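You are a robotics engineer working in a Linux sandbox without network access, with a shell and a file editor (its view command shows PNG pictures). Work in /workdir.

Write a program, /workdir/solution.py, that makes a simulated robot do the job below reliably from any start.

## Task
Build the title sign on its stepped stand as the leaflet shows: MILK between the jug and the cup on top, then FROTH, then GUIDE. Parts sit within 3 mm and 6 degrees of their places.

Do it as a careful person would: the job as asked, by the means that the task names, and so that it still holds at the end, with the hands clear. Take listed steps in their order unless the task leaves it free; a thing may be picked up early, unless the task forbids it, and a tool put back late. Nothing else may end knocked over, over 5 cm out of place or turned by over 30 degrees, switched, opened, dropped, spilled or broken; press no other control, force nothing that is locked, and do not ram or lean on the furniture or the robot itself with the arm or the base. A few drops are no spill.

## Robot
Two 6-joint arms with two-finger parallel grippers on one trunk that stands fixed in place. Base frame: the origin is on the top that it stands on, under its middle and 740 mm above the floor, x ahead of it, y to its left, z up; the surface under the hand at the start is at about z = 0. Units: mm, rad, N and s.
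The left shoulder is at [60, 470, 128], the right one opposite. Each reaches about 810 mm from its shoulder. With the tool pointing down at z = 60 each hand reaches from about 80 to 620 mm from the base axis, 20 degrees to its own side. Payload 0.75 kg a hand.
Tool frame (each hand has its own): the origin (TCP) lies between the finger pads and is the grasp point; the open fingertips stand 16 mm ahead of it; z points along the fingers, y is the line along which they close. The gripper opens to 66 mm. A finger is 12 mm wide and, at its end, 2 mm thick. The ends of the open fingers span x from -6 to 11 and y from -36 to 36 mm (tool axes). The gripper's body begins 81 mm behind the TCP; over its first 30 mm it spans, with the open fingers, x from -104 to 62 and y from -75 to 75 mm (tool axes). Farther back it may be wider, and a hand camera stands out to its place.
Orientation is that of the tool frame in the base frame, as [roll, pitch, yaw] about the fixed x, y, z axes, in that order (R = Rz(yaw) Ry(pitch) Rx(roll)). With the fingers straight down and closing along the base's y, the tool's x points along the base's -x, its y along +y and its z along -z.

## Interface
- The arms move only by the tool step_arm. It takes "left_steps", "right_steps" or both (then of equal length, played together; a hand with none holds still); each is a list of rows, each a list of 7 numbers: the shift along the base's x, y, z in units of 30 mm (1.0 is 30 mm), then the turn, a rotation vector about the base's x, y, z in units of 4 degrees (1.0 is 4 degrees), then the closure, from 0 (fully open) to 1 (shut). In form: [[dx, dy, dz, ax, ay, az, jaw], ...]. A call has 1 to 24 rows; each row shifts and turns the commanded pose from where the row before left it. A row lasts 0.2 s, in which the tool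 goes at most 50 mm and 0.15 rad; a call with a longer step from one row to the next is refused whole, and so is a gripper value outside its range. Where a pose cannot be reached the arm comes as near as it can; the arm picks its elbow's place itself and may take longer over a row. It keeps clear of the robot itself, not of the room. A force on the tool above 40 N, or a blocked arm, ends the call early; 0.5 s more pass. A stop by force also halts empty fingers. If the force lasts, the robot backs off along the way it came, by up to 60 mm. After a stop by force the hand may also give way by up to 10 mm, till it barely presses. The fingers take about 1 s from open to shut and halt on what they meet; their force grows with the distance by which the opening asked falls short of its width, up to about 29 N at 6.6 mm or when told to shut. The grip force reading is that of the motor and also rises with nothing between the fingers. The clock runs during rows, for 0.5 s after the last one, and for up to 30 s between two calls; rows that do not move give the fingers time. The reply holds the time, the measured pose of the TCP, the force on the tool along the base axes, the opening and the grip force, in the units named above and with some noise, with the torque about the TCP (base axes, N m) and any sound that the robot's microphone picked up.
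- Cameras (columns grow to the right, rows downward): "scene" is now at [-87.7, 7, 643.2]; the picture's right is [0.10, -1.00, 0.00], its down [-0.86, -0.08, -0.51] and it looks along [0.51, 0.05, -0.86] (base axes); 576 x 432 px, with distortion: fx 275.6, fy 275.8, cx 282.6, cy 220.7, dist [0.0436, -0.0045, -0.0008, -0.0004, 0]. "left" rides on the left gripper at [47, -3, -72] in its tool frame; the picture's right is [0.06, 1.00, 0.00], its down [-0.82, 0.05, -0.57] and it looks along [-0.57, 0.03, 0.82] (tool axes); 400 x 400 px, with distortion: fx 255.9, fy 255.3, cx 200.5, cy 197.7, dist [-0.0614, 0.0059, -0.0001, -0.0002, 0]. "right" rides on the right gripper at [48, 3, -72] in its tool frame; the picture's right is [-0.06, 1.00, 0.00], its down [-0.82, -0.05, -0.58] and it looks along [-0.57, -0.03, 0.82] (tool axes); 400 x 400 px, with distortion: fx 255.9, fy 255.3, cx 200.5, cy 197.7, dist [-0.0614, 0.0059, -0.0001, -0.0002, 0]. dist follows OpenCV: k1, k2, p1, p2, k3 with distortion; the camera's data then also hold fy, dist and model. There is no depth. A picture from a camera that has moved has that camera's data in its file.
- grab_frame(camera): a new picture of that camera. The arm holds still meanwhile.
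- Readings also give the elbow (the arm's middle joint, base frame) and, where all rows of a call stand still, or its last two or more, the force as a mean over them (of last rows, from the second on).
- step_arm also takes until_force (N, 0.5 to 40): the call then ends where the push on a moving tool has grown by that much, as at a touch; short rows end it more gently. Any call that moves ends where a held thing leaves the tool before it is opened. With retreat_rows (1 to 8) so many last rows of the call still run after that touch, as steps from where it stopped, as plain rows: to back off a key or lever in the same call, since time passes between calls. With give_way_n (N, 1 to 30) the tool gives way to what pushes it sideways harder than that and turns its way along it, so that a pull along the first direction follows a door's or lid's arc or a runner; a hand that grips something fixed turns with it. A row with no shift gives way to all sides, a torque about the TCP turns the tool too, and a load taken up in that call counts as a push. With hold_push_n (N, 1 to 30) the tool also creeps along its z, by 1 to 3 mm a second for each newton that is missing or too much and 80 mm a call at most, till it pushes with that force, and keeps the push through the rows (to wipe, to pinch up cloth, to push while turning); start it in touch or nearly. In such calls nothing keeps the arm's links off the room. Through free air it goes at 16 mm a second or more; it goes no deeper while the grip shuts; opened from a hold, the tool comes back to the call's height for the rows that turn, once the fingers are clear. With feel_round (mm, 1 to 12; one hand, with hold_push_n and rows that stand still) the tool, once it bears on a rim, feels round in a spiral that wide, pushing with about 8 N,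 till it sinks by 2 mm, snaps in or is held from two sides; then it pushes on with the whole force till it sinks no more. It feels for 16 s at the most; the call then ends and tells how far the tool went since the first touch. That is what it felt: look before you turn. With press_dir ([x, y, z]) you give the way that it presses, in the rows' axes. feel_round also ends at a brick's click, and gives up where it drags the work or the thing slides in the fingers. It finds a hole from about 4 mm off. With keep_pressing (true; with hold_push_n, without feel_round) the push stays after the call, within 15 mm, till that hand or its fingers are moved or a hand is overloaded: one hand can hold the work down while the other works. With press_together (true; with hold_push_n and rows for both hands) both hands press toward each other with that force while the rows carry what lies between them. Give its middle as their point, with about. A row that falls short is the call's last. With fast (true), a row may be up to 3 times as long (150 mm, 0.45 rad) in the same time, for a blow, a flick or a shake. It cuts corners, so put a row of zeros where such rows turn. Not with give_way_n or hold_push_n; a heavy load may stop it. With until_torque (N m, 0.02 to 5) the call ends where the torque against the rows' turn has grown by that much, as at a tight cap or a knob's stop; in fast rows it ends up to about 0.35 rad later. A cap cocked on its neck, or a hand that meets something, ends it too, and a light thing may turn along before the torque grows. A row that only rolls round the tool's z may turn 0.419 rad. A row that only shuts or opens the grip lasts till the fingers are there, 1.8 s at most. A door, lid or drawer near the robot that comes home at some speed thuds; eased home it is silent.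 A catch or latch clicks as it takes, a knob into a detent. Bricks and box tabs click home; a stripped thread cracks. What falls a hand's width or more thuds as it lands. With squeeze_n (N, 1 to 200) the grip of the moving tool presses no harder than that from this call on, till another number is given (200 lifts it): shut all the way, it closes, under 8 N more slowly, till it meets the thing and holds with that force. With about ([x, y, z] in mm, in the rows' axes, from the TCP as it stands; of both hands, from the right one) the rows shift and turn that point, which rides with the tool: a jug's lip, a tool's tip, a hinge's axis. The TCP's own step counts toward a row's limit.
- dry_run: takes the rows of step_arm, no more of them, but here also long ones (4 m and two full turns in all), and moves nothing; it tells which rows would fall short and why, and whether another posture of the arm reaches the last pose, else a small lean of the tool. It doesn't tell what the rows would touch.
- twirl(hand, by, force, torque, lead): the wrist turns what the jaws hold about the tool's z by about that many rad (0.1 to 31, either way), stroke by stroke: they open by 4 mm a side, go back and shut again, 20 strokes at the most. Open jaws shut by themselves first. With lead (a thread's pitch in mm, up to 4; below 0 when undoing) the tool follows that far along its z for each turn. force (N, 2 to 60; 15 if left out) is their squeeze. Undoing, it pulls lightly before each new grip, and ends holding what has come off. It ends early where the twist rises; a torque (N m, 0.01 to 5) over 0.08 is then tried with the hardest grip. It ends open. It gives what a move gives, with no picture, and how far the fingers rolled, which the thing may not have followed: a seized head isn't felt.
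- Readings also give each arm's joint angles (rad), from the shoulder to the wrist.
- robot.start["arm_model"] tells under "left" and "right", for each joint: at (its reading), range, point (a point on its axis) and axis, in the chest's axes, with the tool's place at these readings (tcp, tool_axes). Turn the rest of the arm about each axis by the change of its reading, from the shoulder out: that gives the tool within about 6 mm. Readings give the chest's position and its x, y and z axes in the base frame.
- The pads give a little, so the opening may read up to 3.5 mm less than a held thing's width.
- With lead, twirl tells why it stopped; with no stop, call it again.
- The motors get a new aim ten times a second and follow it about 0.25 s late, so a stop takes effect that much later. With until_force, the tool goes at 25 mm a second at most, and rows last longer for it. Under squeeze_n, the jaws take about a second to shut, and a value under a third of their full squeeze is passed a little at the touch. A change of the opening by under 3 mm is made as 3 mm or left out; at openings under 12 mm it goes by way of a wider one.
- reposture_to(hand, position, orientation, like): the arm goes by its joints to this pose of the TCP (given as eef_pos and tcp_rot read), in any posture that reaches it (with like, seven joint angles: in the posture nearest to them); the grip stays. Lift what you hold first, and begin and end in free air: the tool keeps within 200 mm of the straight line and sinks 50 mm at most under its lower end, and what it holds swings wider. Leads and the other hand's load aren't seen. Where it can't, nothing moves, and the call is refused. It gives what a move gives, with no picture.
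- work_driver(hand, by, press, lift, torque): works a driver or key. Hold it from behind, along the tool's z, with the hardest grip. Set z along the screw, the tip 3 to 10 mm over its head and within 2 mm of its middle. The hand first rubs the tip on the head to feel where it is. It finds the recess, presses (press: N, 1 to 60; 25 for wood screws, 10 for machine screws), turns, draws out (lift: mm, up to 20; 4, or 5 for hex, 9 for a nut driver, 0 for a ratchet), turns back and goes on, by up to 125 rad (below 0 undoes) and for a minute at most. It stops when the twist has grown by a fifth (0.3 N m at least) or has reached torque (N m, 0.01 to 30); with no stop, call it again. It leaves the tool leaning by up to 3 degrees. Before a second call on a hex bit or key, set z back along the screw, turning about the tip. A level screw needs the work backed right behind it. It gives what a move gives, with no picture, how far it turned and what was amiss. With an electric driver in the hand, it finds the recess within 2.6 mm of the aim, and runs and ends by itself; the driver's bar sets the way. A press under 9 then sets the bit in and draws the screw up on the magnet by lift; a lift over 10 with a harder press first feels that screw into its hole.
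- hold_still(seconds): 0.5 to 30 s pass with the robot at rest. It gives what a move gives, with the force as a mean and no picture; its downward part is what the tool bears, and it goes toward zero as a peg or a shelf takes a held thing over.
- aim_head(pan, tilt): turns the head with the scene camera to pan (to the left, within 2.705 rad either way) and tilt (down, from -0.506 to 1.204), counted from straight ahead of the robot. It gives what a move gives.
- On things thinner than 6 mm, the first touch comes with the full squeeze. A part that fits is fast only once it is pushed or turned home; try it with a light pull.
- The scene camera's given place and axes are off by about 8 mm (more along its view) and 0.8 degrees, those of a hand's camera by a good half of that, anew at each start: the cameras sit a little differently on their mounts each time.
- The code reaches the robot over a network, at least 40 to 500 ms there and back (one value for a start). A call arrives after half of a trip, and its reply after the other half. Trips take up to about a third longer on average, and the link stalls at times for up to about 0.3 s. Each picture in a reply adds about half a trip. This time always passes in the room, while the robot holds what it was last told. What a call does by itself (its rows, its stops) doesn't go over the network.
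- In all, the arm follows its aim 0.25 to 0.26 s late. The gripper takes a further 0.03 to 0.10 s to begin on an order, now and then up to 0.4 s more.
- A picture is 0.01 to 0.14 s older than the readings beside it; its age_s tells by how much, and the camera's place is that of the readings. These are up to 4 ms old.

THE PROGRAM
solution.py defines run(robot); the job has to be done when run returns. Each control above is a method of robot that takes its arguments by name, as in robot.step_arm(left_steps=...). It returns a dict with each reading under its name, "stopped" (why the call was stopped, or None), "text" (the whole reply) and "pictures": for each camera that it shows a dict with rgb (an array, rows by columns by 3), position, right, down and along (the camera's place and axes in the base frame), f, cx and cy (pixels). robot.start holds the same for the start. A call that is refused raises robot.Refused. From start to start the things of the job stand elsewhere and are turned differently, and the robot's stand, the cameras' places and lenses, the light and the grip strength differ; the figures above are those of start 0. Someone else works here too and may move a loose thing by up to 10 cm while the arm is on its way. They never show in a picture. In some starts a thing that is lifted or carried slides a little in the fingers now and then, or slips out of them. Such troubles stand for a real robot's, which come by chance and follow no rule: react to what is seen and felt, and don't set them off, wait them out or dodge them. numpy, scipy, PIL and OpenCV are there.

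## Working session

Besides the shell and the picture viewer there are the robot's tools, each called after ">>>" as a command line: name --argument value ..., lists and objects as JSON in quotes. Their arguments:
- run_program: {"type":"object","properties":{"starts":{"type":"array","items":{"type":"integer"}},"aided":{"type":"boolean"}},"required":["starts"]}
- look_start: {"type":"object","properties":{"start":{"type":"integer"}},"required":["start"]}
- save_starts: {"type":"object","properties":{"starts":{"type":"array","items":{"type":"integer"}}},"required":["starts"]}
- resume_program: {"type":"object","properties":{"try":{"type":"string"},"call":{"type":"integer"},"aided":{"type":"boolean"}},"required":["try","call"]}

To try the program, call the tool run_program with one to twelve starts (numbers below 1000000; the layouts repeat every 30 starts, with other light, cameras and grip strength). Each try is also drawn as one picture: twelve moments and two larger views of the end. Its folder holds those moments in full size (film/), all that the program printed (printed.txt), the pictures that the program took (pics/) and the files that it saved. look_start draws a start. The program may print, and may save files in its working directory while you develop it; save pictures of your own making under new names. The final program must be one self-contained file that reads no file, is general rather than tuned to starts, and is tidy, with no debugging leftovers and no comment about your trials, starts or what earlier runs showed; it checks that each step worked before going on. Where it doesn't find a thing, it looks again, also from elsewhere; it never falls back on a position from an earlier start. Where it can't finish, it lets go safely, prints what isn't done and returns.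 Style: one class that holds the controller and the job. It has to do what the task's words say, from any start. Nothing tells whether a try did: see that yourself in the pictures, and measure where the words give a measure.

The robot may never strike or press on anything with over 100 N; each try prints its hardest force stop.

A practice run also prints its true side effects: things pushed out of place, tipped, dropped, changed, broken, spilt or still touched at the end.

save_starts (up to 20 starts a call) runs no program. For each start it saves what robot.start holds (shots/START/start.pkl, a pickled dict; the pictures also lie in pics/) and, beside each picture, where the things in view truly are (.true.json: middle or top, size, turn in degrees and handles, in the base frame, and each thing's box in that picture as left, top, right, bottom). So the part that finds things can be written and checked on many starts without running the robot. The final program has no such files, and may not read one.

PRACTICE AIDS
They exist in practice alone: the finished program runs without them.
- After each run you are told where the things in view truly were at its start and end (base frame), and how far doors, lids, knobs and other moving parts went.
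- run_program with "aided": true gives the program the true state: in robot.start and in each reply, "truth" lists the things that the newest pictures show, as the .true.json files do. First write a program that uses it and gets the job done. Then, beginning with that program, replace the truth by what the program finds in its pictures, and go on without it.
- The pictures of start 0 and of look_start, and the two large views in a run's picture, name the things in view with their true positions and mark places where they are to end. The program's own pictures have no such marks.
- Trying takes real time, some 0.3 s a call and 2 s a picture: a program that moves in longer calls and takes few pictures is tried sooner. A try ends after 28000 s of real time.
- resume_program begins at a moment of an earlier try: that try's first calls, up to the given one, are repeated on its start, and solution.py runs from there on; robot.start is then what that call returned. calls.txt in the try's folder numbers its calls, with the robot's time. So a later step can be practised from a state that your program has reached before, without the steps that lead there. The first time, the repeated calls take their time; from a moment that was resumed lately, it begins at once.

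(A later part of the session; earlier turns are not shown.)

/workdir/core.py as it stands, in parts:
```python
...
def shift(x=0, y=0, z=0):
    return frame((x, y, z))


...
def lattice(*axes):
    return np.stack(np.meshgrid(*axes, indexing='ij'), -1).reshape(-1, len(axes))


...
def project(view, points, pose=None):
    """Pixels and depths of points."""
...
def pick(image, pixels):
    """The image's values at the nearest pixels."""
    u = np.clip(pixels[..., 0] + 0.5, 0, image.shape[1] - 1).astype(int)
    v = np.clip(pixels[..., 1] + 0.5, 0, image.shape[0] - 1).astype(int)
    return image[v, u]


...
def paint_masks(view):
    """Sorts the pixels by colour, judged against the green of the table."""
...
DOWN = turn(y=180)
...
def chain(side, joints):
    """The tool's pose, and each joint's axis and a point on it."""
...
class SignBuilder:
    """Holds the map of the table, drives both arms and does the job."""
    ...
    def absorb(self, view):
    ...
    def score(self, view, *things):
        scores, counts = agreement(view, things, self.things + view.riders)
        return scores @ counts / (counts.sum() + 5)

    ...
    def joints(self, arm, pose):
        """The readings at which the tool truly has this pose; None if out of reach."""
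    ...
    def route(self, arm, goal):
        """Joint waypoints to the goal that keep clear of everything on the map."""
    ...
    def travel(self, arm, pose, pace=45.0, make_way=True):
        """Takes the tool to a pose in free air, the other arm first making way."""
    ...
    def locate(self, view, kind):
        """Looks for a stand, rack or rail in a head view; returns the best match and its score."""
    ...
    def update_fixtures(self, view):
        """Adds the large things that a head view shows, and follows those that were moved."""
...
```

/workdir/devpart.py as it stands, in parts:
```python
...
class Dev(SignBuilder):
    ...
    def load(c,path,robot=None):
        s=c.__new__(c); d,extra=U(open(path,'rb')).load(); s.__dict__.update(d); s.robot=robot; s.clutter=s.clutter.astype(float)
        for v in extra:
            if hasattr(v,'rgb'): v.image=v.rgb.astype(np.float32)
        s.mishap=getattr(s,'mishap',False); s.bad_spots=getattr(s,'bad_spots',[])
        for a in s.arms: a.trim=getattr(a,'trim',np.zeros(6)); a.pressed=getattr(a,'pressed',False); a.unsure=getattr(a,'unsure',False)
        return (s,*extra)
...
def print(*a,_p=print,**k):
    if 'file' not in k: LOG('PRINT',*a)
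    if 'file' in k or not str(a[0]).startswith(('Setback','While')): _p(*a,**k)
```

View /workdir/runs/021_start5/film.png

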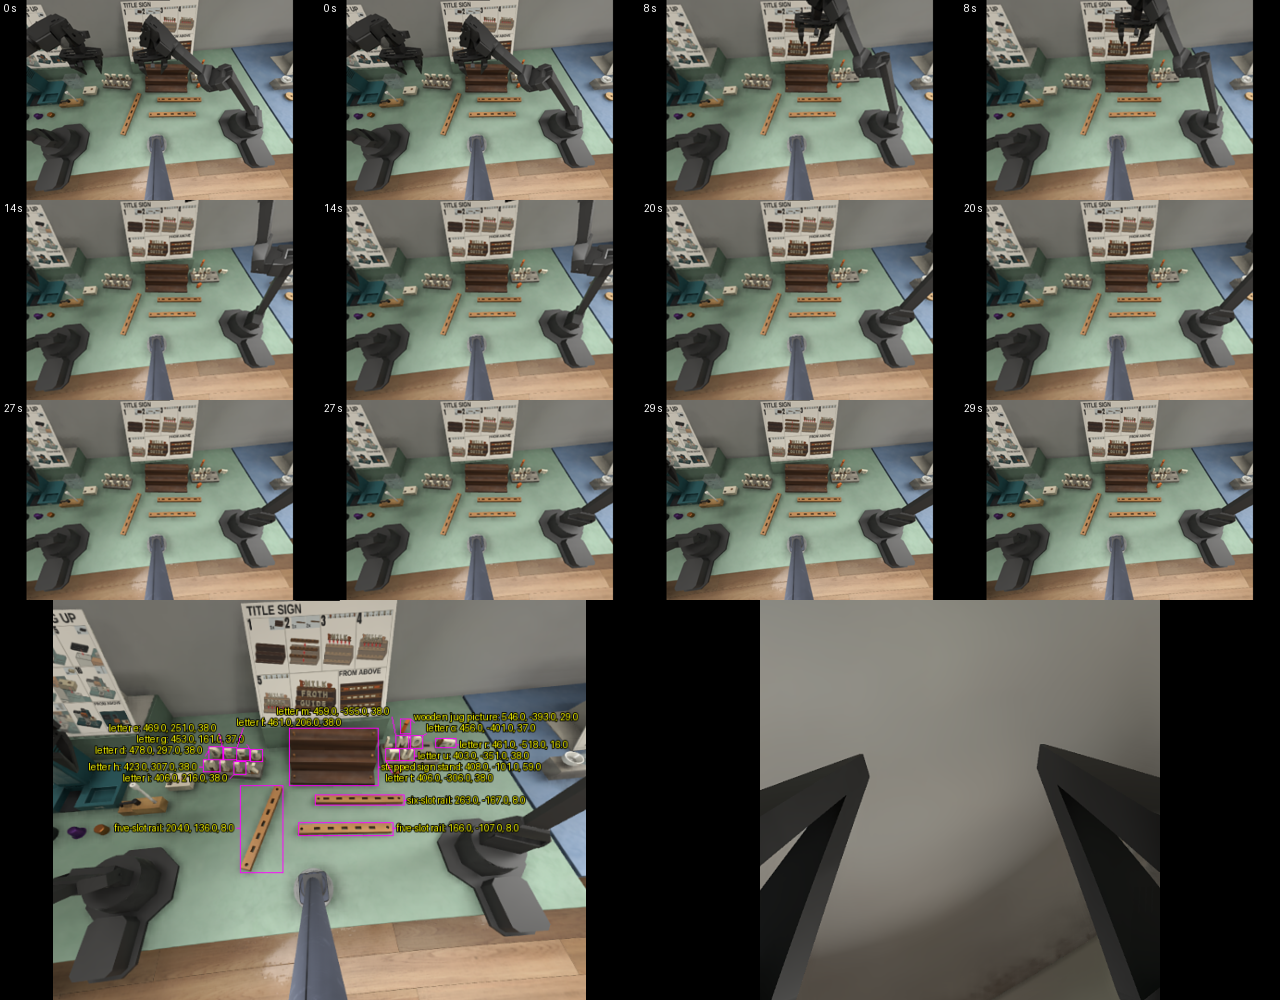

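```bash
cd /workdir && cat > t51.py <<'E'
from harness import *
import sys
n=int(sys.argv[1])
st=pickle.load(open('shots/%d/start.pkl'%n,'rb'))
s=SignBuilder(types.SimpleNamespace(start=st))
for arm in s.arms:
    print(arm.name,'joints',arm.joints,'cmd',arm.command)
    goal=s.joints(arm,shift(230,470*arm.side,300)@DOWN)
    path=s.route(arm,goal)
    for q in path: print('  ',q,chain(arm.side,q)[0][:3,3])
    def send(arm,commands):
        for q in commands: print('     ',q,chain(arm.side,q)[0][:3,3])
        raise KeyError
    s.send=send
    if arm.side<0:
        try: s.travel(arm,shift(230,470*arm.side,300)@DOWN,make_way=False)
        except KeyError: pass
print(st['arm_model']['right'])
s=Dev.load('runs/021_start5/end.pkl')[0]; print(s.arms[1].joints,s.arms[1].command)
E
python t51.py 5
```

```text
left joints [ 0.66 -0.09  1.61 -0.    1.64  0.66] cmd [ 0.66 -0.1   1.6  -0.    1.64  0.66]
   [ 0.66 -0.06  1.4  -0.    1.82  0.66] [320.7 268.3 300. ]
   [-0.   -0.59  1.86 -0.    1.87 -0.  ] [230. 470. 300.]
   [-0.   -0.59  1.86 -0.    1.87 -0.  ] [230. 470. 300.]
right joints [1.11 0.78 0.28 0.   2.1  1.1 ] cmd [1.11 0.77 0.27 0.   2.1  1.1 ]
   [1.11 0.58 0.46 0.   1.9  1.1 ] [288.43 -11.39 300.  ]
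   [ 0.   -0.59  1.86  0.    1.87  0.  ] [ 230. -470.  300.]
   [ 0.   -0.59  1.86  0.    1.87  0.  ] [ 230. -470.  300.]
      [1.11 0.66 0.37 0.   2.   1.1 ] [287.57 -13.1  286.39]
      [1.11 0.55 0.46 0.   1.9  1.1 ] [286.08 -16.1  318.03]
      [1.03 0.47 0.56 0.   1.9  1.03] [309.84 -49.55 328.42]
      [0.96 0.39 0.65 0.   1.9  0.96] [329.26 -84.92 337.41]
      [0.89 0.32 0.74 0.   1.89 0.88] [ 344.21 -121.6   344.9 ]
      [0.81 0.24 0.83 0.   1.89 0.81] [ 354.61 -159.    350.84]
      [0.74 0.16 0.93 0.   1.89 0.73] [ 360.5  -196.51  355.16]
      [0.66 0.09 1.02 0.   1.89 0.66] [ 361.99 -233.55  357.81]
      [ 0.59  0.01  1.11 -0.    1.89  0.59] [ 359.26 -269.56  358.74]
      [ 0.52 -0.07  1.21 -0.    1.88  0.51] [ 352.58 -304.02  357.92]
      [ 0.44 -0.14  1.3  -0.    1.88  0.44] [ 342.27 -336.47  355.34]
      [ 0.37 -0.22  1.39 -0.    1.88  0.37] [ 328.72 -366.5   350.97]
      [ 0.29 -0.29  1.48 -0.    1.88  0.29] [ 312.36 -393.75  344.83]
      [ 0.22 -0.37  1.58 -0.    1.88  0.22] [ 293.67 -417.97  336.91]
      [ 0.15 -0.45  1.67 -0.    1.87  0.14] [ 273.13 -438.93  327.24]
      [ 0.07 -0.52  1.76 -0.    1.87  0.07] [ 251.27 -456.54  315.84]
      [-0.   -0.6   1.86 -0.    1.87 -0.  ] [ 228.6  -470.73  302.76]
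      [-0.   -0.6   1.86 -0.    1.87 -0.  ] [ 228.6  -470.73  302.76]
{'at': [1.10828, 0.78278, 0.0, 0.27594, 0.00122, 2.09998, 1.1034], 'range': [[-3.05433, 3.05433], [-1.81514, 1.22173], [0.0, 0.0], [0.03491, 3.10669], [-3.05433, 3.05433], [-1.8326, 2.19911], [-3.05433, 3.05433]], 'point': [[60.0, -470.0, -48.0], [60.0, -470.0, 0.0], [60.0, -470.0, 0.0], [173.3, -242.9, 170.7], [251.1, -86.8, 268.7], [290.0, -8.8, 317.7], [289.1, -10.4, 213.0]], 'axis': [[0.0, 0.0, 1.0], [-0.8949, 0.4463, 0.0], [0.0, 0.0, 0.0], [-0.8949, 0.4463, 0.0], [0.389, 0.7801, 0.49], [-0.8952, 0.4457, 0.0011], [-0.0086, -0.0148, -0.9999]], 'slides': [False, False, False, False, False, False, False], 'tcp': [288.3, -11.8, 118.0], 'tool_axes': [[-1.0, -0.0046, 0.0079], [-0.0047, 0.9999, -0.0148], [-0.0078, -0.0148, -0.9999]]}
[-0.41  0.09  0.17  0.84  1.48 -0.07] [-0.42  0.02  0.29  0.85  1.44 -0.11]
```

```bash
cd /workdir && ls runs/021_start17 | head -50; cat dd.py; python dd.py 3 576 021_start17:0,1,2
```

```text
calls.txt
d000.jpg
d001.jpg
d002.jpg
d003.jpg
d004.jpg
d005.jpg
d006.jpg
d007.jpg
d008.jpg
d009.jpg
d010.jpg
d011.jpg
d012.jpg
d013.jpg
d014.jpg
d015.jpg
d016.jpg
d017.jpg
end.pkl
film
film.png
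log.txt
pics
printed.txt
solution.py
v000.pkl
v001.pkl
v002.pkl
v003.pkl
v004.pkl
v005.pkl
v006.pkl
v007.pkl
v008.pkl
v009.pkl
v010.pkl
v011.pkl
v012.pkl
v013.pkl
v014.pkl
v015.pkl
v016.pkl
v017.pkl
"""dd.py cols size RUN:idx,idx ...  (prefix r = raw picture)"""
import sys,cv2,glob
from harness import *
sz=int(sys.argv[2]); ims=[]
for a in sys.argv[3:]:
    r,idx=a.split(':'); run=glob.glob('/workdir/runs/'+r)[0]
    for i in idx.split(','):
        if i[0]=='r':
            s,v=Dev.load(f'{run}/v{int(i[1:]):03d}.pkl'); im=draw(v,[])
        else: im=cv2.imread(f'{run}/d{int(i):03d}.jpg')
        ims.append(cv2.resize(im,(sz,sz),interpolation=cv2.INTER_AREA))
grid(ims,int(sys.argv[1]))
```

View /workdir/tmp/a.png

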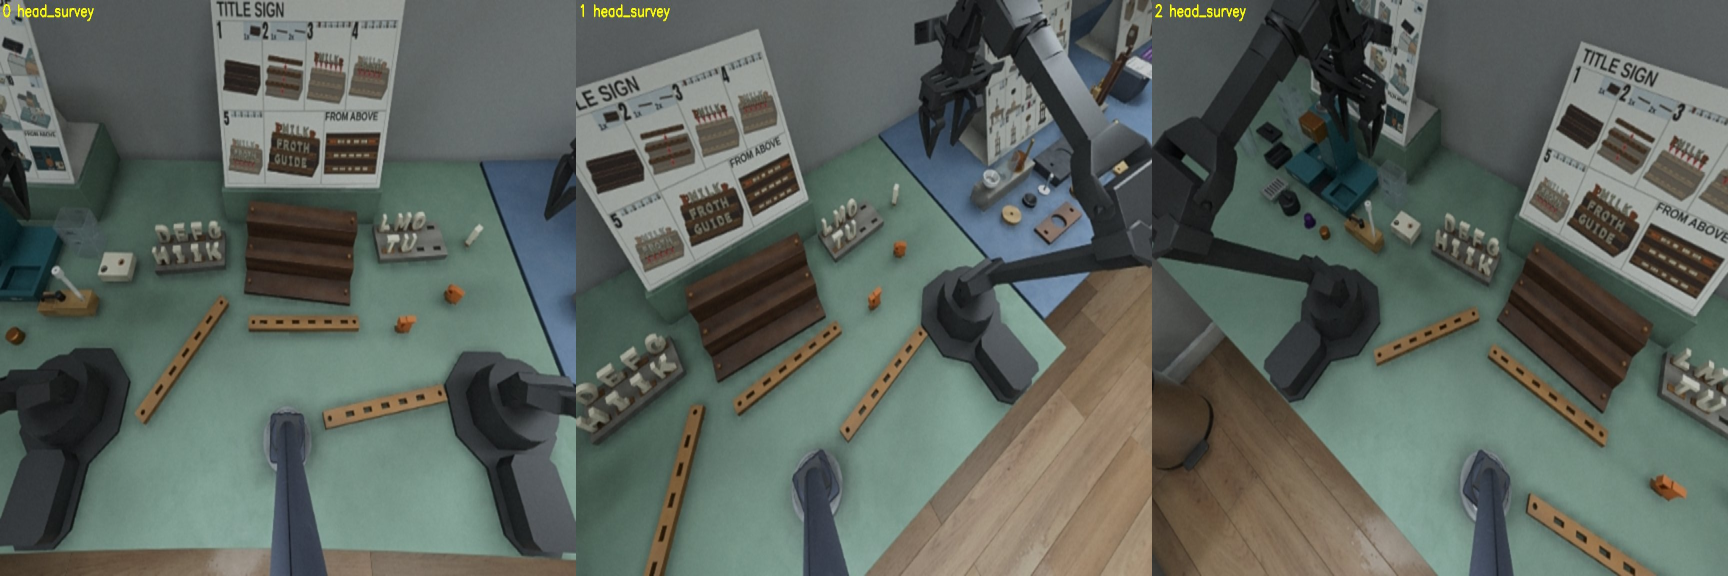

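```bash
cd /workdir && cat > t52.py <<'E'
from harness import *
import sys
def table_of(view):
    logs = np.log(cv2.GaussianBlur(view.image, (0, 0), 0.7) + 4)
    red, blue, light = logs[..., 0] - logs[..., 1], logs[..., 2] - logs[..., 1], logs[..., 1]
    lit, table = (light > 4) & (view.mask == 0), np.array([-0.14, -0.14, 5.0])
    for _ in range(5):
        near = lit & (np.hypot(red - table[0], blue - table[1]) < 0.08)
        if near.sum() > 500:
            table = np.array([np.median(part[near]) for part in (red, blue, light)])
    return table,near.sum(),red,blue,light
s,v=Dev.load('runs/021_start17/v000.pkl')
t,n,r,b,l=table_of(v); print(t,n, r[300,200],b[300,200],l[300,200])
for k,m in paint_masks(v).items(): print(k,m.sum())
print(s.locate(v,'stand'))
for d in sorted(glob.glob('runs/0[12][0189]_start*/v000.pkl')):
    try: s,v=Dev.load(d)
    except Exception: continue
    if v.size[0]==400: continue
    t,n,r,b,l=table_of(v)
    P=project(v,lattice(np.arange(-60,200,20),np.arange(-300,300,20),[0]))[0]
    print(d[5:-9],t,n,np.array([np.median(pick(x,P)) for x in(r,b,l)]))
E
python t52.py
```

```text
[-0.21 -0.09  4.9 ] 84182 -0.21001387 -0.085361004 4.956191
green 85510
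blue 284
pale 64821
tan 5849
brown 13821
orange 352
white 51896
(np.float64(0.4794226800255364), array([[ -0.1 ,   1.  ,  -0.  , 339.1 ],
       [ -1.  ,  -0.1 ,   0.  , -35.68],
       [  0.  ,   0.  ,   1.  ,  -0.02],
       [  0.  ,   0.  ,   0.  ,   1.  ]]))
018_start0 [-0.15 -0.12  5.24] 77887 [-0.14 -0.11  5.35]
018_start1 [-0.14 -0.17  5.19] 62994 [-0.13 -0.16  5.29]
018_start10 [-0.1  -0.23  5.01] 83138 [-0.09 -0.23  5.  ]
018_start11 [-0.14 -0.13  4.97] 82191 [-0.13 -0.12  5.03]
018_start12 [-0.1  -0.15  4.98] 50143 [-0.09 -0.14  5.11]
018_start2 [-0.1  -0.19  5.21] 64105 [-0.1  -0.18  5.3 ]
018_start23 [-0.14 -0.13  5.05] 89744 [-0.13 -0.12  5.15]
018_start24 [-0.15 -0.12  5.08] 71713 [-0.14 -0.13  4.96]
018_start27 [-0.14 -0.17  5.08] 66929 [-0.14 -0.16  5.17]
018_start28 [-0.14 -0.12  5.07] 53386 [-0.13 -0.11  5.18]
018_start4 [-0.13 -0.16  5.3 ] 67679 [-0.12 -0.15  5.42]
018_start7 [-0.11 -0.15  5.09] 88583 [-0.1  -0.14  5.2 ]
020_start1001 [-0.18 -0.1   5.19] 76707 [-0.17 -0.09  5.27]
020_start1021 [-0.16 -0.1   5.26] 48145 [-0.16 -0.09  5.35]
020_start1034 [-0.1  -0.14  5.11] 80977 [-0.1  -0.13  5.09]
020_start1035 [-0.18 -0.1   5.04] 64200 [-0.17 -0.09  5.12]
020_start1036 [-0.11 -0.15  5.23] 94403 [-0.1  -0.15  5.31]
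020_start1037 [-0.09 -0.15  5.05] 58194 [-0.09 -0.15  5.15]
020_start13 [-0.17 -0.11  5.  ] 73656 [-0.16 -0.1   5.15]
020_start3 [-0.12 -0.15  5.09] 74480 [-0.1  -0.14  5.24]
020_start5 [-0.14 -0.15  5.07] 65914 [-0.14 -0.15  5.16]
020_start6 [-0.23 -0.08  4.96] 59049 [-0.22 -0.07  5.09]
020_start8 [-0.12 -0.16  5.18] 76264 [-0.11 -0.15  5.32]
020_start9 [-0.12 -0.12  5.24] 61984 [-0.11 -0.11  5.34]
021_start14 [-0.08 -0.16  5.05] 62262 [-0.07 -0.16  5.03]
021_start15 [-0.12 -0.11  4.9 ] 79782 [-0.11 -0.1   4.97]
021_start16 [-0.16 -0.1   5.01] 65351 [-0.15 -0.09  5.12]
021_start17 [-0.21 -0.09  4.9 ] 84182 [-0.2  -0.08  4.97]
021_start18 [-0.16 -0.11  5.03] 64877 [-0.15 -0.1   5.14]
021_start19 [-0.07 -0.16  4.96] 59009 [-0.06 -0.16  5.05]
021_start20 [-0.17 -0.1   5.13] 68137 [-0.16 -0.09  5.22]
021_start21 [-0.09 -0.16  4.94] 97072 [-0.09 -0.16  5.01]
021_start22 [-0.14 -0.12  5.11] 93328 [-0.13 -0.11  5.18]
021_start25 [-0.17 -0.1   5.19] 74278 [-0.15 -0.09  5.32]
021_start26 [-0.12 -0.16  5.16] 90842 [-0.12 -0.16  5.24]
```

```bash
cd /workdir && cat > t53.py <<'E'
from harness import *
import sys
class T(SignBuilder):
    def locate(s,v,k):
        r=super().locate(v,k); s.out.append('%s %.2f'%(k[:2]+k[4:5]*('rail' in k),r[0])); return r
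    def locate_leaflet(s,v):
        r=super().locate_leaflet(v); s.out.append('le %.2f'%r[0]); return r
for d in sorted(glob.glob('runs/'+sys.argv[1]+'/v000.pkl')):
    s,v=Dev.load(d)
    if v.size[0]==400: continue
    s.__class__=T; s.out=[]; s.absorb(v); s.update_fixtures(v)
    print(d[5:-9],*s.out,'| after', *['%.2f'%s.score(v,t) for t in s.things],flush=True)
E
(python t53.py '021_*' > tmp/o1.txt &  python t53.py '0[12][08]_*' > tmp/o2.txt; wait); cat tmp/o1.txt tmp/o2.txt
```

```text
021_start14 st 0.70 le 0.81 ra6 0.84 ra5 0.84 ra5 0.80 ra 0.62 ra 0.55 | after 0.76 0.83 0.84 0.84 0.80 0.61 0.55
021_start15 st 0.62 le 0.74 ra6 0.89 ra5 0.83 ra5 0.87 ra 0.66 ra 0.64 | after 0.84 0.76 0.89 0.83 0.87 0.66 0.64
021_start16 st 0.70 le 0.84 ra6 0.88 ra5 0.80 ra5 0.79 ra 0.63 ra 0.68 | after 0.82 0.85 0.87 0.80 0.79 0.63 0.68
021_start17 st 0.48 | after
021_start18 st 0.80 le 0.81 ra6 0.88 ra5 0.86 ra5 0.86 ra 0.61 ra 0.63 | after 0.81 0.81 0.88 0.86 0.86 0.61 0.63
021_start19 st 0.67 le 0.81 ra6 0.85 ra5 0.88 ra5 0.87 ra 0.70 ra 0.45 | after 0.78 0.83 0.86 0.88 0.87 0.69
021_start20 st 0.77 le 0.81 ra6 0.89 ra5 0.89 ra5 0.90 ra 0.64 ra 0.56 | after 0.84 0.86 0.88 0.89 0.90 0.64 0.57
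021_start21 st 0.80 le 0.63 ra6 0.86 ra5 0.84 ra5 0.86 ra 0.62 ra 0.58 | after 0.85 0.63 0.86 0.84 0.87 0.63 0.58
021_start22 st 0.74 le 0.79 ra6 0.91 ra5 0.83 ra5 0.86 ra 0.68 ra 0.64 | after 0.83 0.79 0.91 0.83 0.86 0.66 0.64
021_start25 st 0.55 le 0.80 ra6 0.90 ra5 0.84 ra5 0.86 ra 0.65 ra 0.47 | after 0.83 0.80 0.90 0.85 0.86 0.66
021_start26 st 0.71 le 0.84 ra6 0.91 ra5 0.85 ra5 0.86 ra 0.71 ra 0.61 | after 0.84 0.83 0.91 0.84 0.86 0.72 0.62
018_start0 st 0.54 le 0.78 ra6 0.91 ra5 0.89 ra5 0.87 ra 0.65 ra 0.60 | after 0.83 0.78 0.91 0.90 0.87 0.65 0.61
018_start1 st 0.79 le 0.78 ra6 0.87 ra5 0.88 ra5 0.87 ra 0.70 ra 0.63 | after 0.83 0.87 0.86 0.88 0.88 0.70 0.64
018_start10 st 0.49 | after
018_start11 st 0.76 le 0.81 ra6 0.87 ra5 0.84 ra5 0.92 ra 0.63 ra 0.57 | after 0.81 0.81 0.87 0.83 0.92 0.63 0.57
018_start12 st 0.58 le 0.81 ra6 0.86 ra5 0.88 ra5 0.88 ra 0.64 ra 0.61 | after 0.76 0.82 0.87 0.88 0.87 0.64 0.60
018_start2 st 0.84 le 0.86 ra6 0.89 ra5 0.84 ra5 0.90 ra 0.69 ra 0.50 | after 0.84 0.87 0.89 0.83 0.90 0.69
018_start23 st 0.66 le 0.82 ra6 0.93 ra5 0.85 ra5 0.89 ra 0.70 ra 0.61 | after 0.80 0.84 0.92 0.85 0.89 0.70 0.60
018_start24 st 0.78 le 0.78 ra6 0.78 ra5 0.84 ra5 0.82 ra 0.65 ra 0.41 | after 0.84 0.78 0.78 0.84 0.82 0.65
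018_start27 st 0.60 le 0.89 ra6 0.88 ra5 0.88 ra5 0.92 ra 0.66 ra 0.47 | after 0.82 0.89 0.88 0.88 0.92 0.66
018_start28 st 0.74 le 0.83 ra6 0.87 ra5 0.89 ra5 0.82 ra 0.68 ra 0.45 | after 0.78 0.83 0.87 0.89 0.83 0.68
018_start4 st 0.83 le 0.81 ra6 0.89 ra5 0.86 ra5 0.86 ra 0.69 ra 0.68 | after 0.87 0.82 0.90 0.86 0.87 0.69 0.68
018_start7 st 0.75 le 0.76 ra6 0.91 ra5 0.87 ra5 0.93 ra 0.69 ra 0.60 | after 0.85 0.78 0.91 0.86 0.94 0.68 0.59
020_start1001 st 0.87 le 0.85 ra6 0.90 ra5 0.85 ra5 0.94 ra 0.67 ra 0.61 | after 0.86 0.86 0.90 0.88 0.94 0.68 0.61
020_start1021 st 0.66 le 0.80 ra6 0.87 ra5 0.86 ra5 0.86 ra 0.65 ra 0.45 | after 0.78 0.85 0.87 0.86 0.86 0.66
020_start1034 st 0.51 le 0.87 ra6 0.87 ra5 0.85 ra5 0.83 ra 0.68 ra 0.57 | after 0.83 0.87 0.87 0.86 0.84 0.68 0.57
020_start1035 st 0.65 le 0.81 ra6 0.89 ra5 0.88 ra5 0.84 ra 0.68 ra 0.65 | after 0.80 0.82 0.89 0.88 0.84 0.68 0.65
020_start1036 st 0.84 le 0.82 ra6 0.90 ra5 0.82 ra5 0.79 ra 0.69 ra 0.64 | after 0.86 0.83 0.90 0.83 0.79 0.68 0.64
020_start1037 st 0.63 le 0.79 ra6 0.84 ra5 0.78 ra5 0.89 ra 0.66 ra 0.62 | after 0.82 0.82 0.84 0.78 0.89 0.67 0.62
020_start13 st 0.84 le 0.85 ra6 0.89 ra5 0.87 ra5 0.87 ra 0.63 ra 0.67 | after 0.84 0.85 0.90 0.86 0.88 0.63 0.66
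020_start3 st 0.82 le 0.78 ra6 0.91 ra5 0.87 ra5 0.90 ra 0.67 ra 0.57 | after 0.82 0.79 0.91 0.87 0.91 0.68 0.58
020_start5 st 0.72 le 0.71 ra6 0.89 ra5 0.85 ra5 0.89 ra 0.69 ra 0.56 | after 0.82 0.74 0.89 0.84 0.90 0.69 0.56
020_start6 st 0.75 le 0.82 ra6 0.88 ra5 0.89 ra5 0.88 ra 0.67 ra 0.62 | after 0.80 0.86 0.88 0.89 0.88 0.67 0.61
020_start8 st 0.65 le 0.81 ra6 0.91 ra5 0.85 ra5 0.90 ra 0.67 ra 0.64 | after 0.82 0.81 0.91 0.85 0.90 0.67 0.64
020_start9 st 0.84 le 0.77 ra6 0.87 ra5 0.90 ra5 0.84 ra 0.71 ra 0.60 | after 0.84 0.75 0.87 0.90 0.84 0.71 0.60
```

```bash
cd /workdir && grep -n -A28 'PLAN c94' runs/021_start16/log.txt | cut -c1-170; python dd.py 3 500 021_start16:33,35,36,37,38,40
```

```text
97:PLAN c94 t234 (1, None) rail5 right final cost 0.0 f-1 lean 0 at [0. 0. 5.] cpu 0.6
98-     take rail5 right (111 -0 0 y90 t0) w28 cost 0.0 
99-  view 32 r take c97 t247 sc 0.20 [ 0.3 -0.1  0.1  0.   0.1  0.1] low: rail5 0.15/293
100-     confirm rail5 0.14 -> 0.60 own 0.60
101-     settle [-0.4 -1.8 -0.8] 2
102-  view 33 r take c100 t251 sc 0.60 [ 0.1  0.1 -0.4  0.1 -0.   0. ] low:
103-     confirm rail5 0.59 -> 0.59 own 0.59
104-     settle [ 1.  -0.3  0.9] 1
105-     settle [-0.4 -0.6 -0.8] 2
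106-     shut 27.3
107-     held 0.61 [-0.8 -0.1  1.6 -0.8 -0.2  0.2]
108-  view 35 r check c109 t269 sc 0.79 [-1.1 -0.3  0.4 -0.   0.3  0.1] low:
109-     held 0.61 [-0.1 -0.   0.1  0.3  0.2  0. ]
110-     confirm stand 0.78 -> 0.78 own 0.70
111-  view 36 r check c111 t272 sc 0.74 [-0.1 -0.4  0.4  0.1  0.   0. ] low:
112-     held 0.57 [ 0.1  0.  -0.1  0.2 -0.1 -0. ]
113-     confirm stand 0.73 -> 0.73 own 0.62
114-  view 37 r check c113 t274 sc 0.71 [-0.1 -0.   0.2  0.1  0.1 -0. ] low:
115-     held 0.52 [ 0.1 -0.1 -0.2 -0.1 -0.  -0.2]
116-     confirm stand 0.70 -> 0.70 own 0.57
117-     settle [1.4 0.3 0.3] 4
118-     press1 [-0.  0.  5.] -> [ 0.2 -0.3  4.3  3.9  0.2 -0.1]
119-     press9 [ 1.5 -0.  -2.7] -> [-0.2  0.1  0.9  4.4  0.8  0.2]
120-     press1 [-0.  0. -3.] -> [ 0.2 -0.5  0.6  3.3  0.3 -0.1]
121-  view 38 r seat_rail c122 t292 sc 0.67 [-0.2 -0.2  0.   0.1  0.  -0. ] low:
122-     held 0.55 [-0.1  0.  -0.3 -0.2  0.6 -0.1]
123-  view 39 r release c126 t298 sc 0.70 [ 0.1 -0.1  0.  -0.  -0.   0.1] low:
124-     misfit rail5 0.12 [ 0. -0.  0. -0.  0.  0.] False
125-PRINT Setback: the rail5 is not to be seen in its place
```

View /workdir/tmp/a.png

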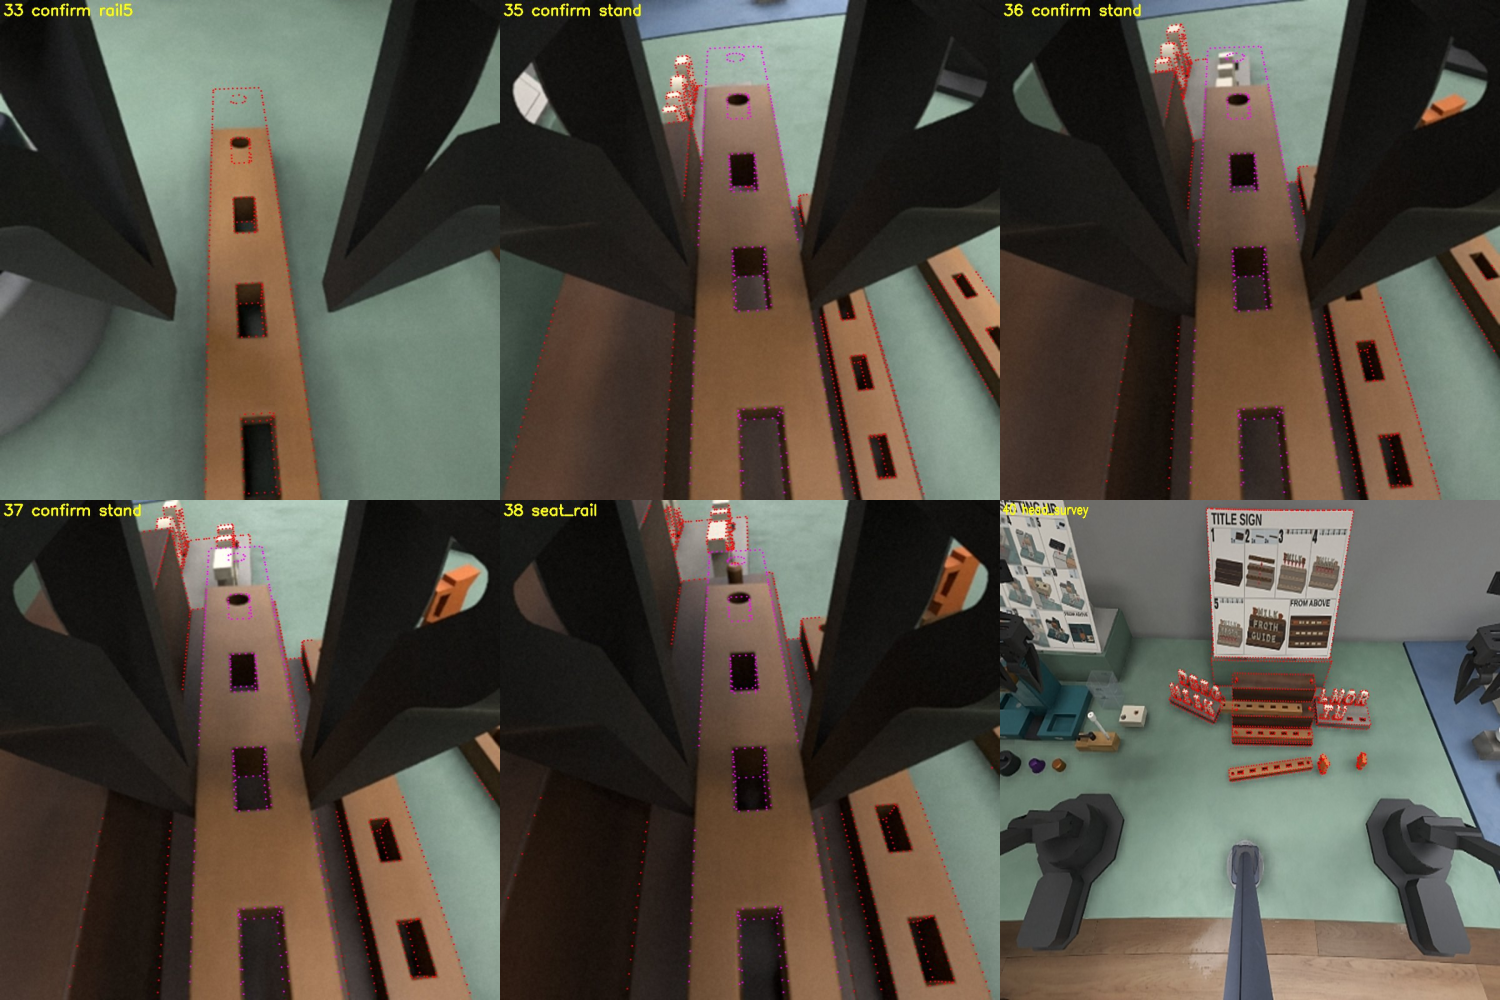

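```bash
cd /workdir && sed -n 1,75p runs/021_start20/log.txt | cut -c1-200; python dd.py 3 560 021_start20:11,12,13,14,15,16
```

```text
     + stand (346 -112 -0 y-87 t0)
     + leaflet (477 -133 2 y-91 t0)
     + rail6 (190 -125 -0 y-84 t0)
     + rail5 (206 -442 0 y-89 t0)
     + rail5 (135 216 0 y-68 t0)
     + rack (368 -401 0 y-83 t0)
     + rack (346 153 -0 y-103 t0)
  view 1 h head_survey c6 t20 sc 0.83 [ 4.  -3.1  1.4 -0.   0.  -0.1] low:
  view 2 h head_survey c8 t23 sc 0.82 [ 0.1 -1.6  0.2  0.   0.  -0.1] low:
  view 3 l calibrate c11 t32 sc 0.69 [ 2.   1.9 -0.4 -1.2 -0.3  1.3] low: rack 0.48/108
  view 4 l calibrate c13 t37 sc 0.67 [-1.4 -0.1  0.4  0.3  0.2  0. ] low: rack 0.40/113
  view 5 r calibrate c16 t46 sc 0.80 [ 2.8  1.7  0.7 -1.4 -1.3 -1.4] low:
  view 6 r calibrate c18 t51 sc 0.75 [ 0.7 -0.1 -0.1  0.1  0.  -0.3] low: rack 0.44/115
  view 7 r find_pieces c20 t56 sc 0.64 [-0.3  0.5  0.2  0.2 -0.   0. ] low:
     + L (393 -332 20 y-83 t0)
     + M (399 -378 20 y-83 t0)
     + O (404 -423 20 y-83 t0)
     + T (337 -339 20 y-83 t0)
     + U (343 -385 20 y-83 t0)
  view 8 l find_pieces c24 t68 sc 0.46 [-0.   0.3  0.1  0.1 -0.   0.1] low: rack 0.46/467
     + D (391 207 20 y-102 t0)
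     + E (381 163 20 y-102 t0)
     + F (371 118 20 y-102 t0)
     + G (361 73 20 y-102 t0)
     + H (336 220 20 y-102 t0)
     + I (326 175 20 y-102 t0)
     + I (317 130 20 y-102 t0)
     + K (307 85 20 y-102 t0)
  view 9 h head_survey c27 t77 sc 0.82 [-0.2  0.3  0.2  0.   0.  -0. ] low:
  view 10 h head_survey c29 t79 sc 0.82 [ 0.1 -0.2  0.2 -0.   0.   0. ] low:
  view 11 h head_survey c31 t82 sc 0.82 [-0.1 -0.2 -0.2  0.  -0.  -0. ] low:
 inspect orange [ 512. -428.   16.] 3.0
     identify cup 35 0.65 (501 -419 11 y40 t0); cup 13 0.48 (499 -421 11 y-138 t0); cup 12 0.48 (501 -418 11 y45 t0);
  view 13 r inspect c35 t93 sc 0.87 [-0.   0.1  0.1 -0.1 -0.1  0. ] low:
     identify cup 28 0.59 (502 -419 11 y40 t0); cup 6 0.43 (498 -422 11 y-140 t0); cup 2 0.40 (513 -410 14 y-142 t54);
     + cup (502 -419 11 y40 t0)
  view 13 r map_piece c35 t93 sc 0.67 [-0.1  0.   0.4 -0.  -0.1  0.1] low:
 inspect orange [  50. -195.   23.] 2.5
  view 14 r inspect c38 t105 sc 0.93 [-0.8 -0.5  0.4  0.2  0.1  0.1] low:
     identify jug 35 0.66 (48 -195 11 y-176 t0); jug -2 0.36 (58 -176 14 y94 t54); jug -6 0.31 (58 -174 17 y170 t90);
     identify jug 59 0.70 (48 -195 11 y-176 t1); jug -13 0.30 (22 -192 14 y160 t54); jug -14 0.31 (48 -197 11 y175 t0);
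     + jug (48 -195 12 y-176 t1)
  view 15 r map_piece c40 t111 sc 0.73 [-0.1 -0.2  0.2  0.   0.1  0. ] low:
 inspect white [ 201. -314.   34.] 1.8
  view 16 r inspect c42 t118 sc 0.84 [-0.4  0.1 -0.9 -0.1  0.2  0.2] low:
     identify
 inspect white [ 369. -608.   16.] 2.0
  view 17 r inspect c45 t126 sc 0.88 [ 0.1  0.2 -0.2 -0.   0.  -0. ] low:
     identify R 39 0.71 (359 -589 11 y-36 t0); R 11 0.48 (358 -589 11 y143 t0); R 10 0.48 (370 -564 17 y-134 t93);
PRINT While searching: no place to look from
 inspect white [  53. -204.   24.] 1.5
  view 18 r inspect c48 t138 sc 0.76 [ 0.2 -0.1  0.1  0.1  0.   0. ] low:
     identify
 inspect white [ 168. -104.   23.] 1.3
  view 19 r inspect c50 t140 sc 0.84 [-0.2  0.2  0.4  0.  -0.  -0. ] low:
     identify
 inspect white [ 329. -449.   35.] 1.4
  view 20 r inspect c52 t146 sc 0.77 [-0.7 -0.5 -0.5 -0.1  0.1  0.1] low:
     identify R 9 0.46 (337 -432 17 y-87 t93); R 6 0.44 (336 -431 17 y96 t95); R 6 0.43 (343 -476 17 y-80 t95);
  view 21 r inspect c54 t151 sc 0.85 [0.  0.2 0.1 0.  0.  0.1] low:
     identify R 7 0.45 (341 -454 17 y98 t95); R 5 0.42 (345 -483 46 y97 t180); R 1 0.39 (347 -501 17 y95 t93);
  view 22 r inspect c56 t158 sc 0.80 [-0.1 -0.2 -0.2  0.   0.1  0.1] low:
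     identify R 7 0.43 (346 -506 17 y-82 t95); R 6 0.43 (342 -483 46 y97 t180); R 2 0.40 (346 -505 17 y99 t93);
 inspect white [413. -57. 113.] 1.4
  view 23 r inspect c58 t166 sc 0.71 [ 0.3  0.2 -0.1 -0.1 -0.1  0.1] low:
     identify R 0 0.33 (413 112 6 y-180 t90); R -1 0.18 (420 94 17 y90 t95); R -2 0.18 (409 112 6 y-172 t90);
 inspect white [335.  58.  37.] 1.8
  view 24 r inspect c60 t170 sc 0.74 [-0.8  0.2  0.3  0.1 -0.1 -0. ] low:
     identify R 2 0.42 (286 -26 6 y19 t90); R 0 0.36 (274 -35 17 y-84 t95); R -4 0.29 (271 -31 17 y91 t93);
  view 25 r inspect c63 t178 sc 0.78 [-0.1 -0.   0.1  0.2 -0.1 -0. ] low:
     identify
  view 26 r inspect c66 t186 sc 0.78 [ 0.1 -0.1  0.4 -0.   0.1 -0.1] low:
     identify
 inspect white [281.   3.  37.] 1.4
  view 27 r inspect c68 t188 sc 0.76 [ 0.2 -0.1  0.4 -0.  -0.  -0. ] low:
```

View /workdir/tmp/a.png

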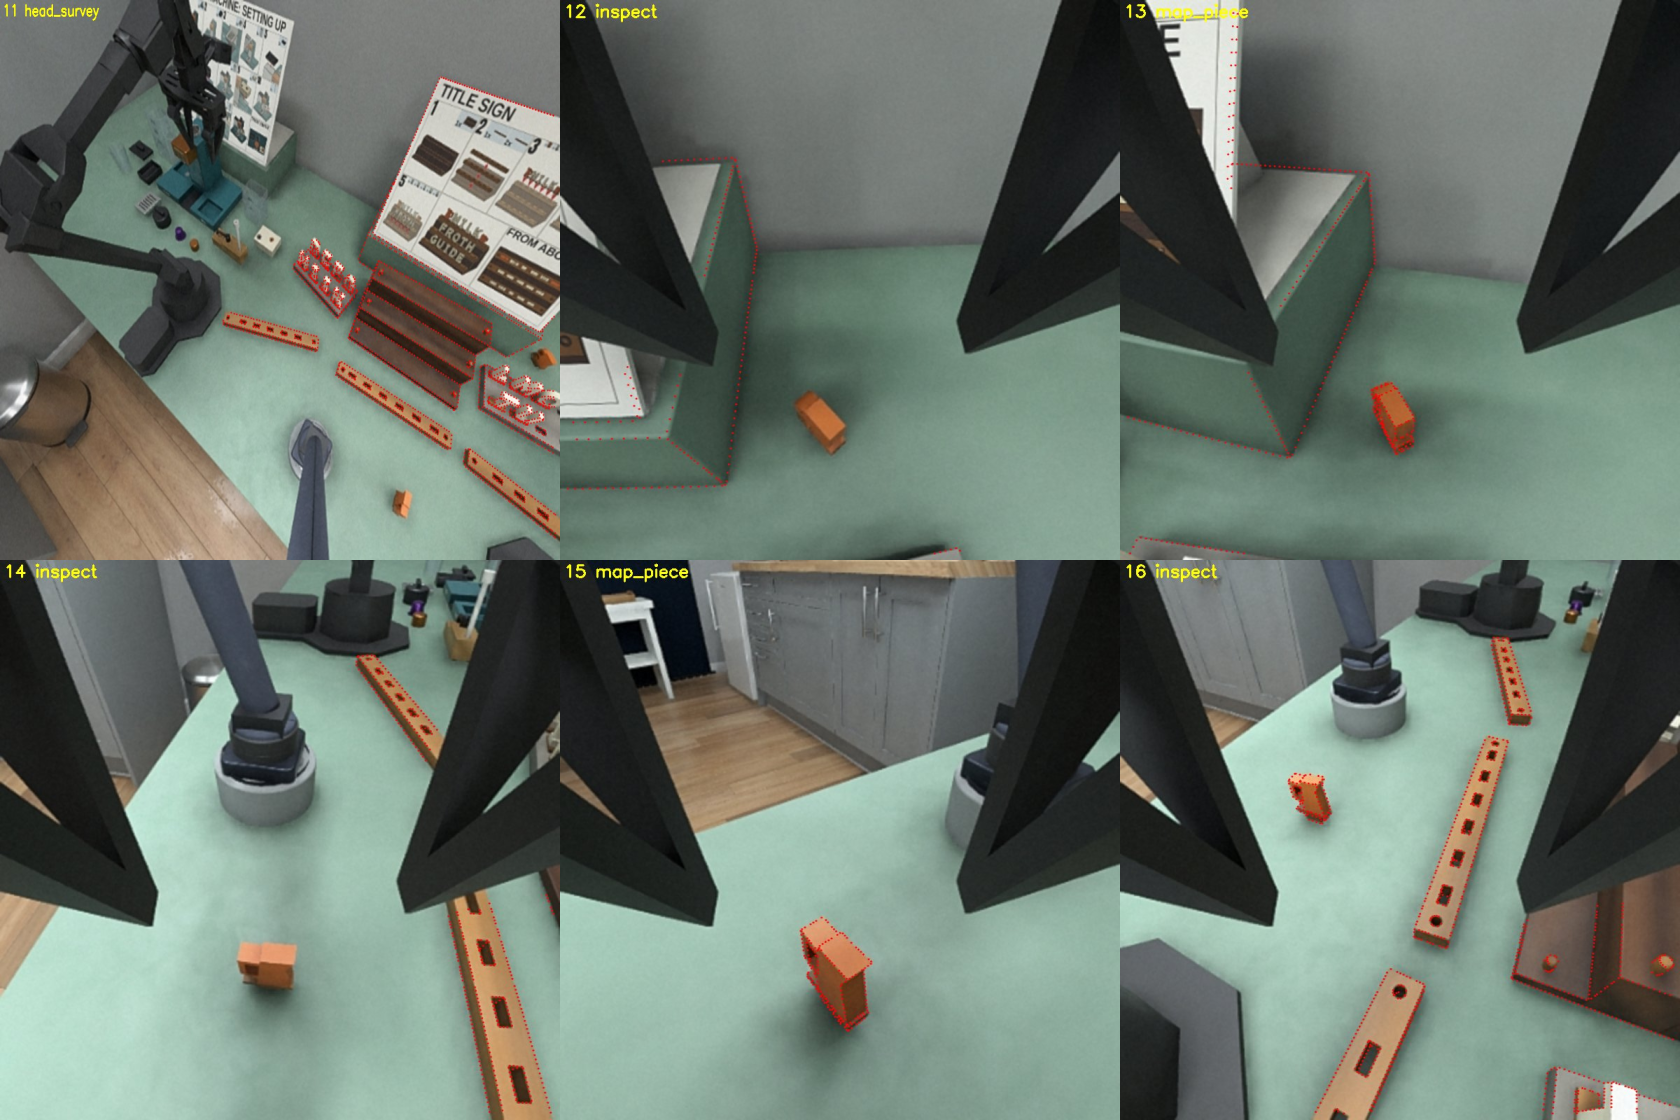

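```bash
cd /workdir && grep -A42 'PLAN c1010' runs/021_start20/log.txt | cut -c1-150; grep -A32 'PLAN c756' runs/021_start19/log.txt | cut -c1-150;  grep -A12 'PLAN c286' runs/021_start19/log.txt | cut -c1-150; python dd.py 3 500 021_start20:335,338,339 021_start19:83,218,220
```

```text
PLAN c1010 t1959 (2, 3) D left final cost 4.9 f-1 lean 38 at [-8.  0. 27.] cpu 0.8
     take D left (390 208 21 y-103 t0) w12 cost 4.8 
  view 334 l take c1013 t1970 sc 0.55 [ 0.1  0.3 -0.1 -0.1  0.1  0. ] low: rack 0.49/157 rail6 0.43/55 I 0.36/28 M 0.36/61
     confirm D 0.62 -> 0.62 own 0.62
     settle [-0.1 -0.6 -0.6] 1
  view 335 l take c1015 t1972 sc 0.57 [ 0.  -0.  -0.  -0.1  0.  -0. ] low: rack 0.46/142 rail6 0.37/40 M 0.46/63 K 0.44/34 O 0.44/31
     confirm D 0.66 -> 0.66 own 0.66
     settle [-0.4 -0.7  3. ] 0
     settle [ 0.7  0.9 -0.7] 1
     shut 11.0
  view 336 l take c1019 t1976 sc 0.56 [ 0.   0.2 -0.1 -0.  -0.1  0. ] low: M 0.38/59
     held 0.71 [ 0.1 -0.2 -0.  -0.3 -0.8 -0.2]
  view 337 l check c1021 t1982 sc 0.73 [ 0.2  0.2 -0.1 -0.  -0.  -0. ] low:
     held 0.70 [-0.  -0.  -0.  -0.  -0.1 -0.1]
     confirm stand 0.72 -> 0.72 own 0.70
  view 338 l check c1023 t1984 sc 0.73 [-0.3 -0.4  0.1 -0.   0.1  0.1] low:
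     held 0.68 [-0.3 -0.1  0.  -0.1  0.1 -0.1]
     confirm rail5 0.72 -> 0.72 own 0.83
  view 339 l check c1025 t1986 sc 0.70 [-0.1 -0.3  0.2  0.   0.   0. ] low:
     held 0.79 [ 0.1  0.3 -0.   0.3 -0.  -0.1]
     confirm rail5 0.69 -> 0.69 own 0.80
     settle [-0.   0.1  0.5] 3
     press3 [-2.6 -2.6  3.6] -> [-0.4  1.7 11.4  3.5 -3.8  0.6]
     press9 [-2.6 -0.6  5.6] -> [ 0.2  1.8 11.7  3.4 -3.4  0.5]
     press9 [-4.6 -0.6  5.6] -> [-0.6 -0.9  8.4  3.6 -3.5  0.1]
  view 340 l check c1034 t2004 sc 0.66 [-0.   0.2  0.6 -0.   0.1  0. ] low: rail5 0.49/40
     held 0.81 [-0.1  0.1 -0.   0.3  0.4 -0.1]
     confirm rail5 0.65 -> 0.65 own 0.76
     settle [ 0.3 -0.5  0.7] 4
     press3 [-2.6 -2.6  3.6] -> [ 0.1 -0.6  9.9  3.1 -3.5  0.3]
     press9 [-2.6 -0.6  5.6] -> [ 0.2 -0.3  9.6  3.  -3.3  0.3]
     press9 [-4.6 -0.6  5.6] -> [-0.6 -0.7  9.6  3.5 -3.5 -0.2]
  view 341 l check c1044 t2023 sc 0.68 [ 0.2 -0.   0.2  0.   0.  -0. ] low:
     held 0.76 [ 0.5  0.   0.2  0.1 -1.   0.1]
     confirm rail5 0.64 -> 0.64 own 0.77
     settle [ 0.  -0.6  0.4] 4
     press3 [-2.6 -2.6  3.6] -> [-0.4 -0.6  9.9  3.3 -3.7  0.4]
     press9 [-2.6 -0.6  5.6] -> [-0.6 -0.2  9.4  3.3 -3.2  0.1]
     press9 [-4.6 -0.6  5.6] -> [-0.9 -0.6  9.8  3.5 -3.7  0. ]
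  view 342 l check c1054 t2042 sc 0.68 [0.1 0.1 0.  0.  0.  0. ] low:
     held 0.71 [ 0.4  0.   0.1 -0.  -0.8  0.1]
     confirm rail5 0.64 -> 0.64 own 0.75
     settle [ 0.2 -0.1  0.5] 1
PLAN c756 t1418 (2, 4) E right final cost 1.8 f-1 lean 10 at [-8.  0. 24.] cpu 0.7
     take E right (215 1 11 y-0 t0) w12 cost 1.8 
  view 214 r take c759 t1430 sc 0.83 [-0.  -0.   0.5  0.1 -0.1 -0.1] low:
     confirm E 0.92 -> 0.92 own 0.92
     settle [-0.6 -1.4 -1. ] 1
  view 215 r take c761 t1433 sc 0.81 [ 0.   0.1  0.3  0.1 -0.1 -0.1] low:
     confirm E 0.80 -> 0.80 own 0.80
     settle [ 1.  -1.1 -0.4] 1
     settle [ 0.3 -1.   0.5] 1
     shut 11.2
  view 216 r take c766 t1439 sc 0.81 [-0.2  0.2  0.1  0.  -0.1  0. ] low:
     held 0.81 [ 0.1  0.3 -0.2  0.6 -0.1  0. ]
  view 217 r check c768 t1445 sc 0.80 [-0.4  0.2  0.1 -0.1  0.  -0.1] low:
     held 0.75 [ 0.  -0.  -0.1 -0.1  0.   0.1]
     confirm stand 0.78 -> 0.78 own 0.70
  view 218 r check c770 t1448 sc 0.77 [-0.4 -0.2  0.1  0.   0.1 -0. ] low: rail5 0.46/48
     held 0.75 [-0.  -0.  -0.  -0.1  0.  -0.1]
     confirm rail5 0.75 -> 0.75 own 0.66
  view 219 r check c772 t1451 sc 0.75 [-0.1 -0.2  0.2 -0.   0.1  0. ] low: rail5 0.49/35
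     held 0.71 [-0.  0.  0. -0.  0. -0.]
     confirm rail5 0.71 -> 0.71 own 0.67
     settle [0.4 0.3 0.6] 2
     press3 [-2.6 -2.6  3.6] -> [-5.2  1.8 10.   4.  -2.7 -0. ]
     press9 [-2.6 -0.6  5.6] -> [-3.4 -0.5  7.7  3.1 -2.7 -0.2]
     press1 [ 0. -0. -2.] -> [-5.3  0.2  6.9  0.8  0.5  0.4]
     press10 [ 0. -0. -5.] -> [-11.   -0.2   1.5   0.8   1.4   0.8]
  view 220 r insert_piece c779 t1469 sc 0.74 [0.  0.1 0.1 0.  0.1 0. ] low: rail5 0.41/28
  view 221 r release c783 t1474 sc 0.69 [-0.1  0.1 -0.1  0.   0.   0. ] low: E 0.27/95
     misfit E 0.28 [-0.  0.  0. -0.  0. -0.] False
PRINT Setback: the E is not to be seen in its place
  view 222 h head_survey c787 t1483 sc 0.71 [ 0.2  0.3 -0.2 -0.   0.  -0.1] low:
  view 223 h head_survey c789 t1485 sc 0.71 [-0.1  0.2  0.3  0.   0.  -0.1] low:
  view 224 h head_survey c791 t1488 sc 0.71 [ 0.2  0.1  0.3 -0.  -0.  -0. ] low:
PLAN c286 t548 (0, 4) K right final cost 9.7 f1 lean 39 at [-4.  0. 27.] cpu 0.8
     take K right (387 124 20 y-90 t0) w12 cost 8.2 
  view 83 r take c288 t553 sc 0.79 [ 0.  -0.3  0.1 -0.1 -0.   0. ] low:
     confirm K 0.78 -> 0.78 own 0.78
     settle [1.7 4.3 6.8] 2
  view 84 r take c291 t556 sc 0.78 [-0. -0.  0. -0.  0. -0.] low:
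     confirm K 0.78 -> 0.78 own 0.78
PRINT Setback: something is in the way of the hand
  view 85 h head_survey c296 t567 sc 0.74 [ 0.1  0.1 -0.2 -0.  -0.  -0. ] low:
  view 86 h head_survey c298 t570 sc 0.74 [-0.1  0.1  0.1 -0.   0.  -0. ] low:
  view 87 h head_survey c300 t573 sc 0.75 [ 0.1  0.1  0.1  0.  -0.  -0. ] low:
PLAN c300 t573 (0, 4) K left spot (215 0 11 y0 t0) cost 19.0 f-1 lean 0 at [-10.   0.  24.] cpu 1.6
     take K left (387 124 21 y-90 t0) w12 cost 1.9 
```

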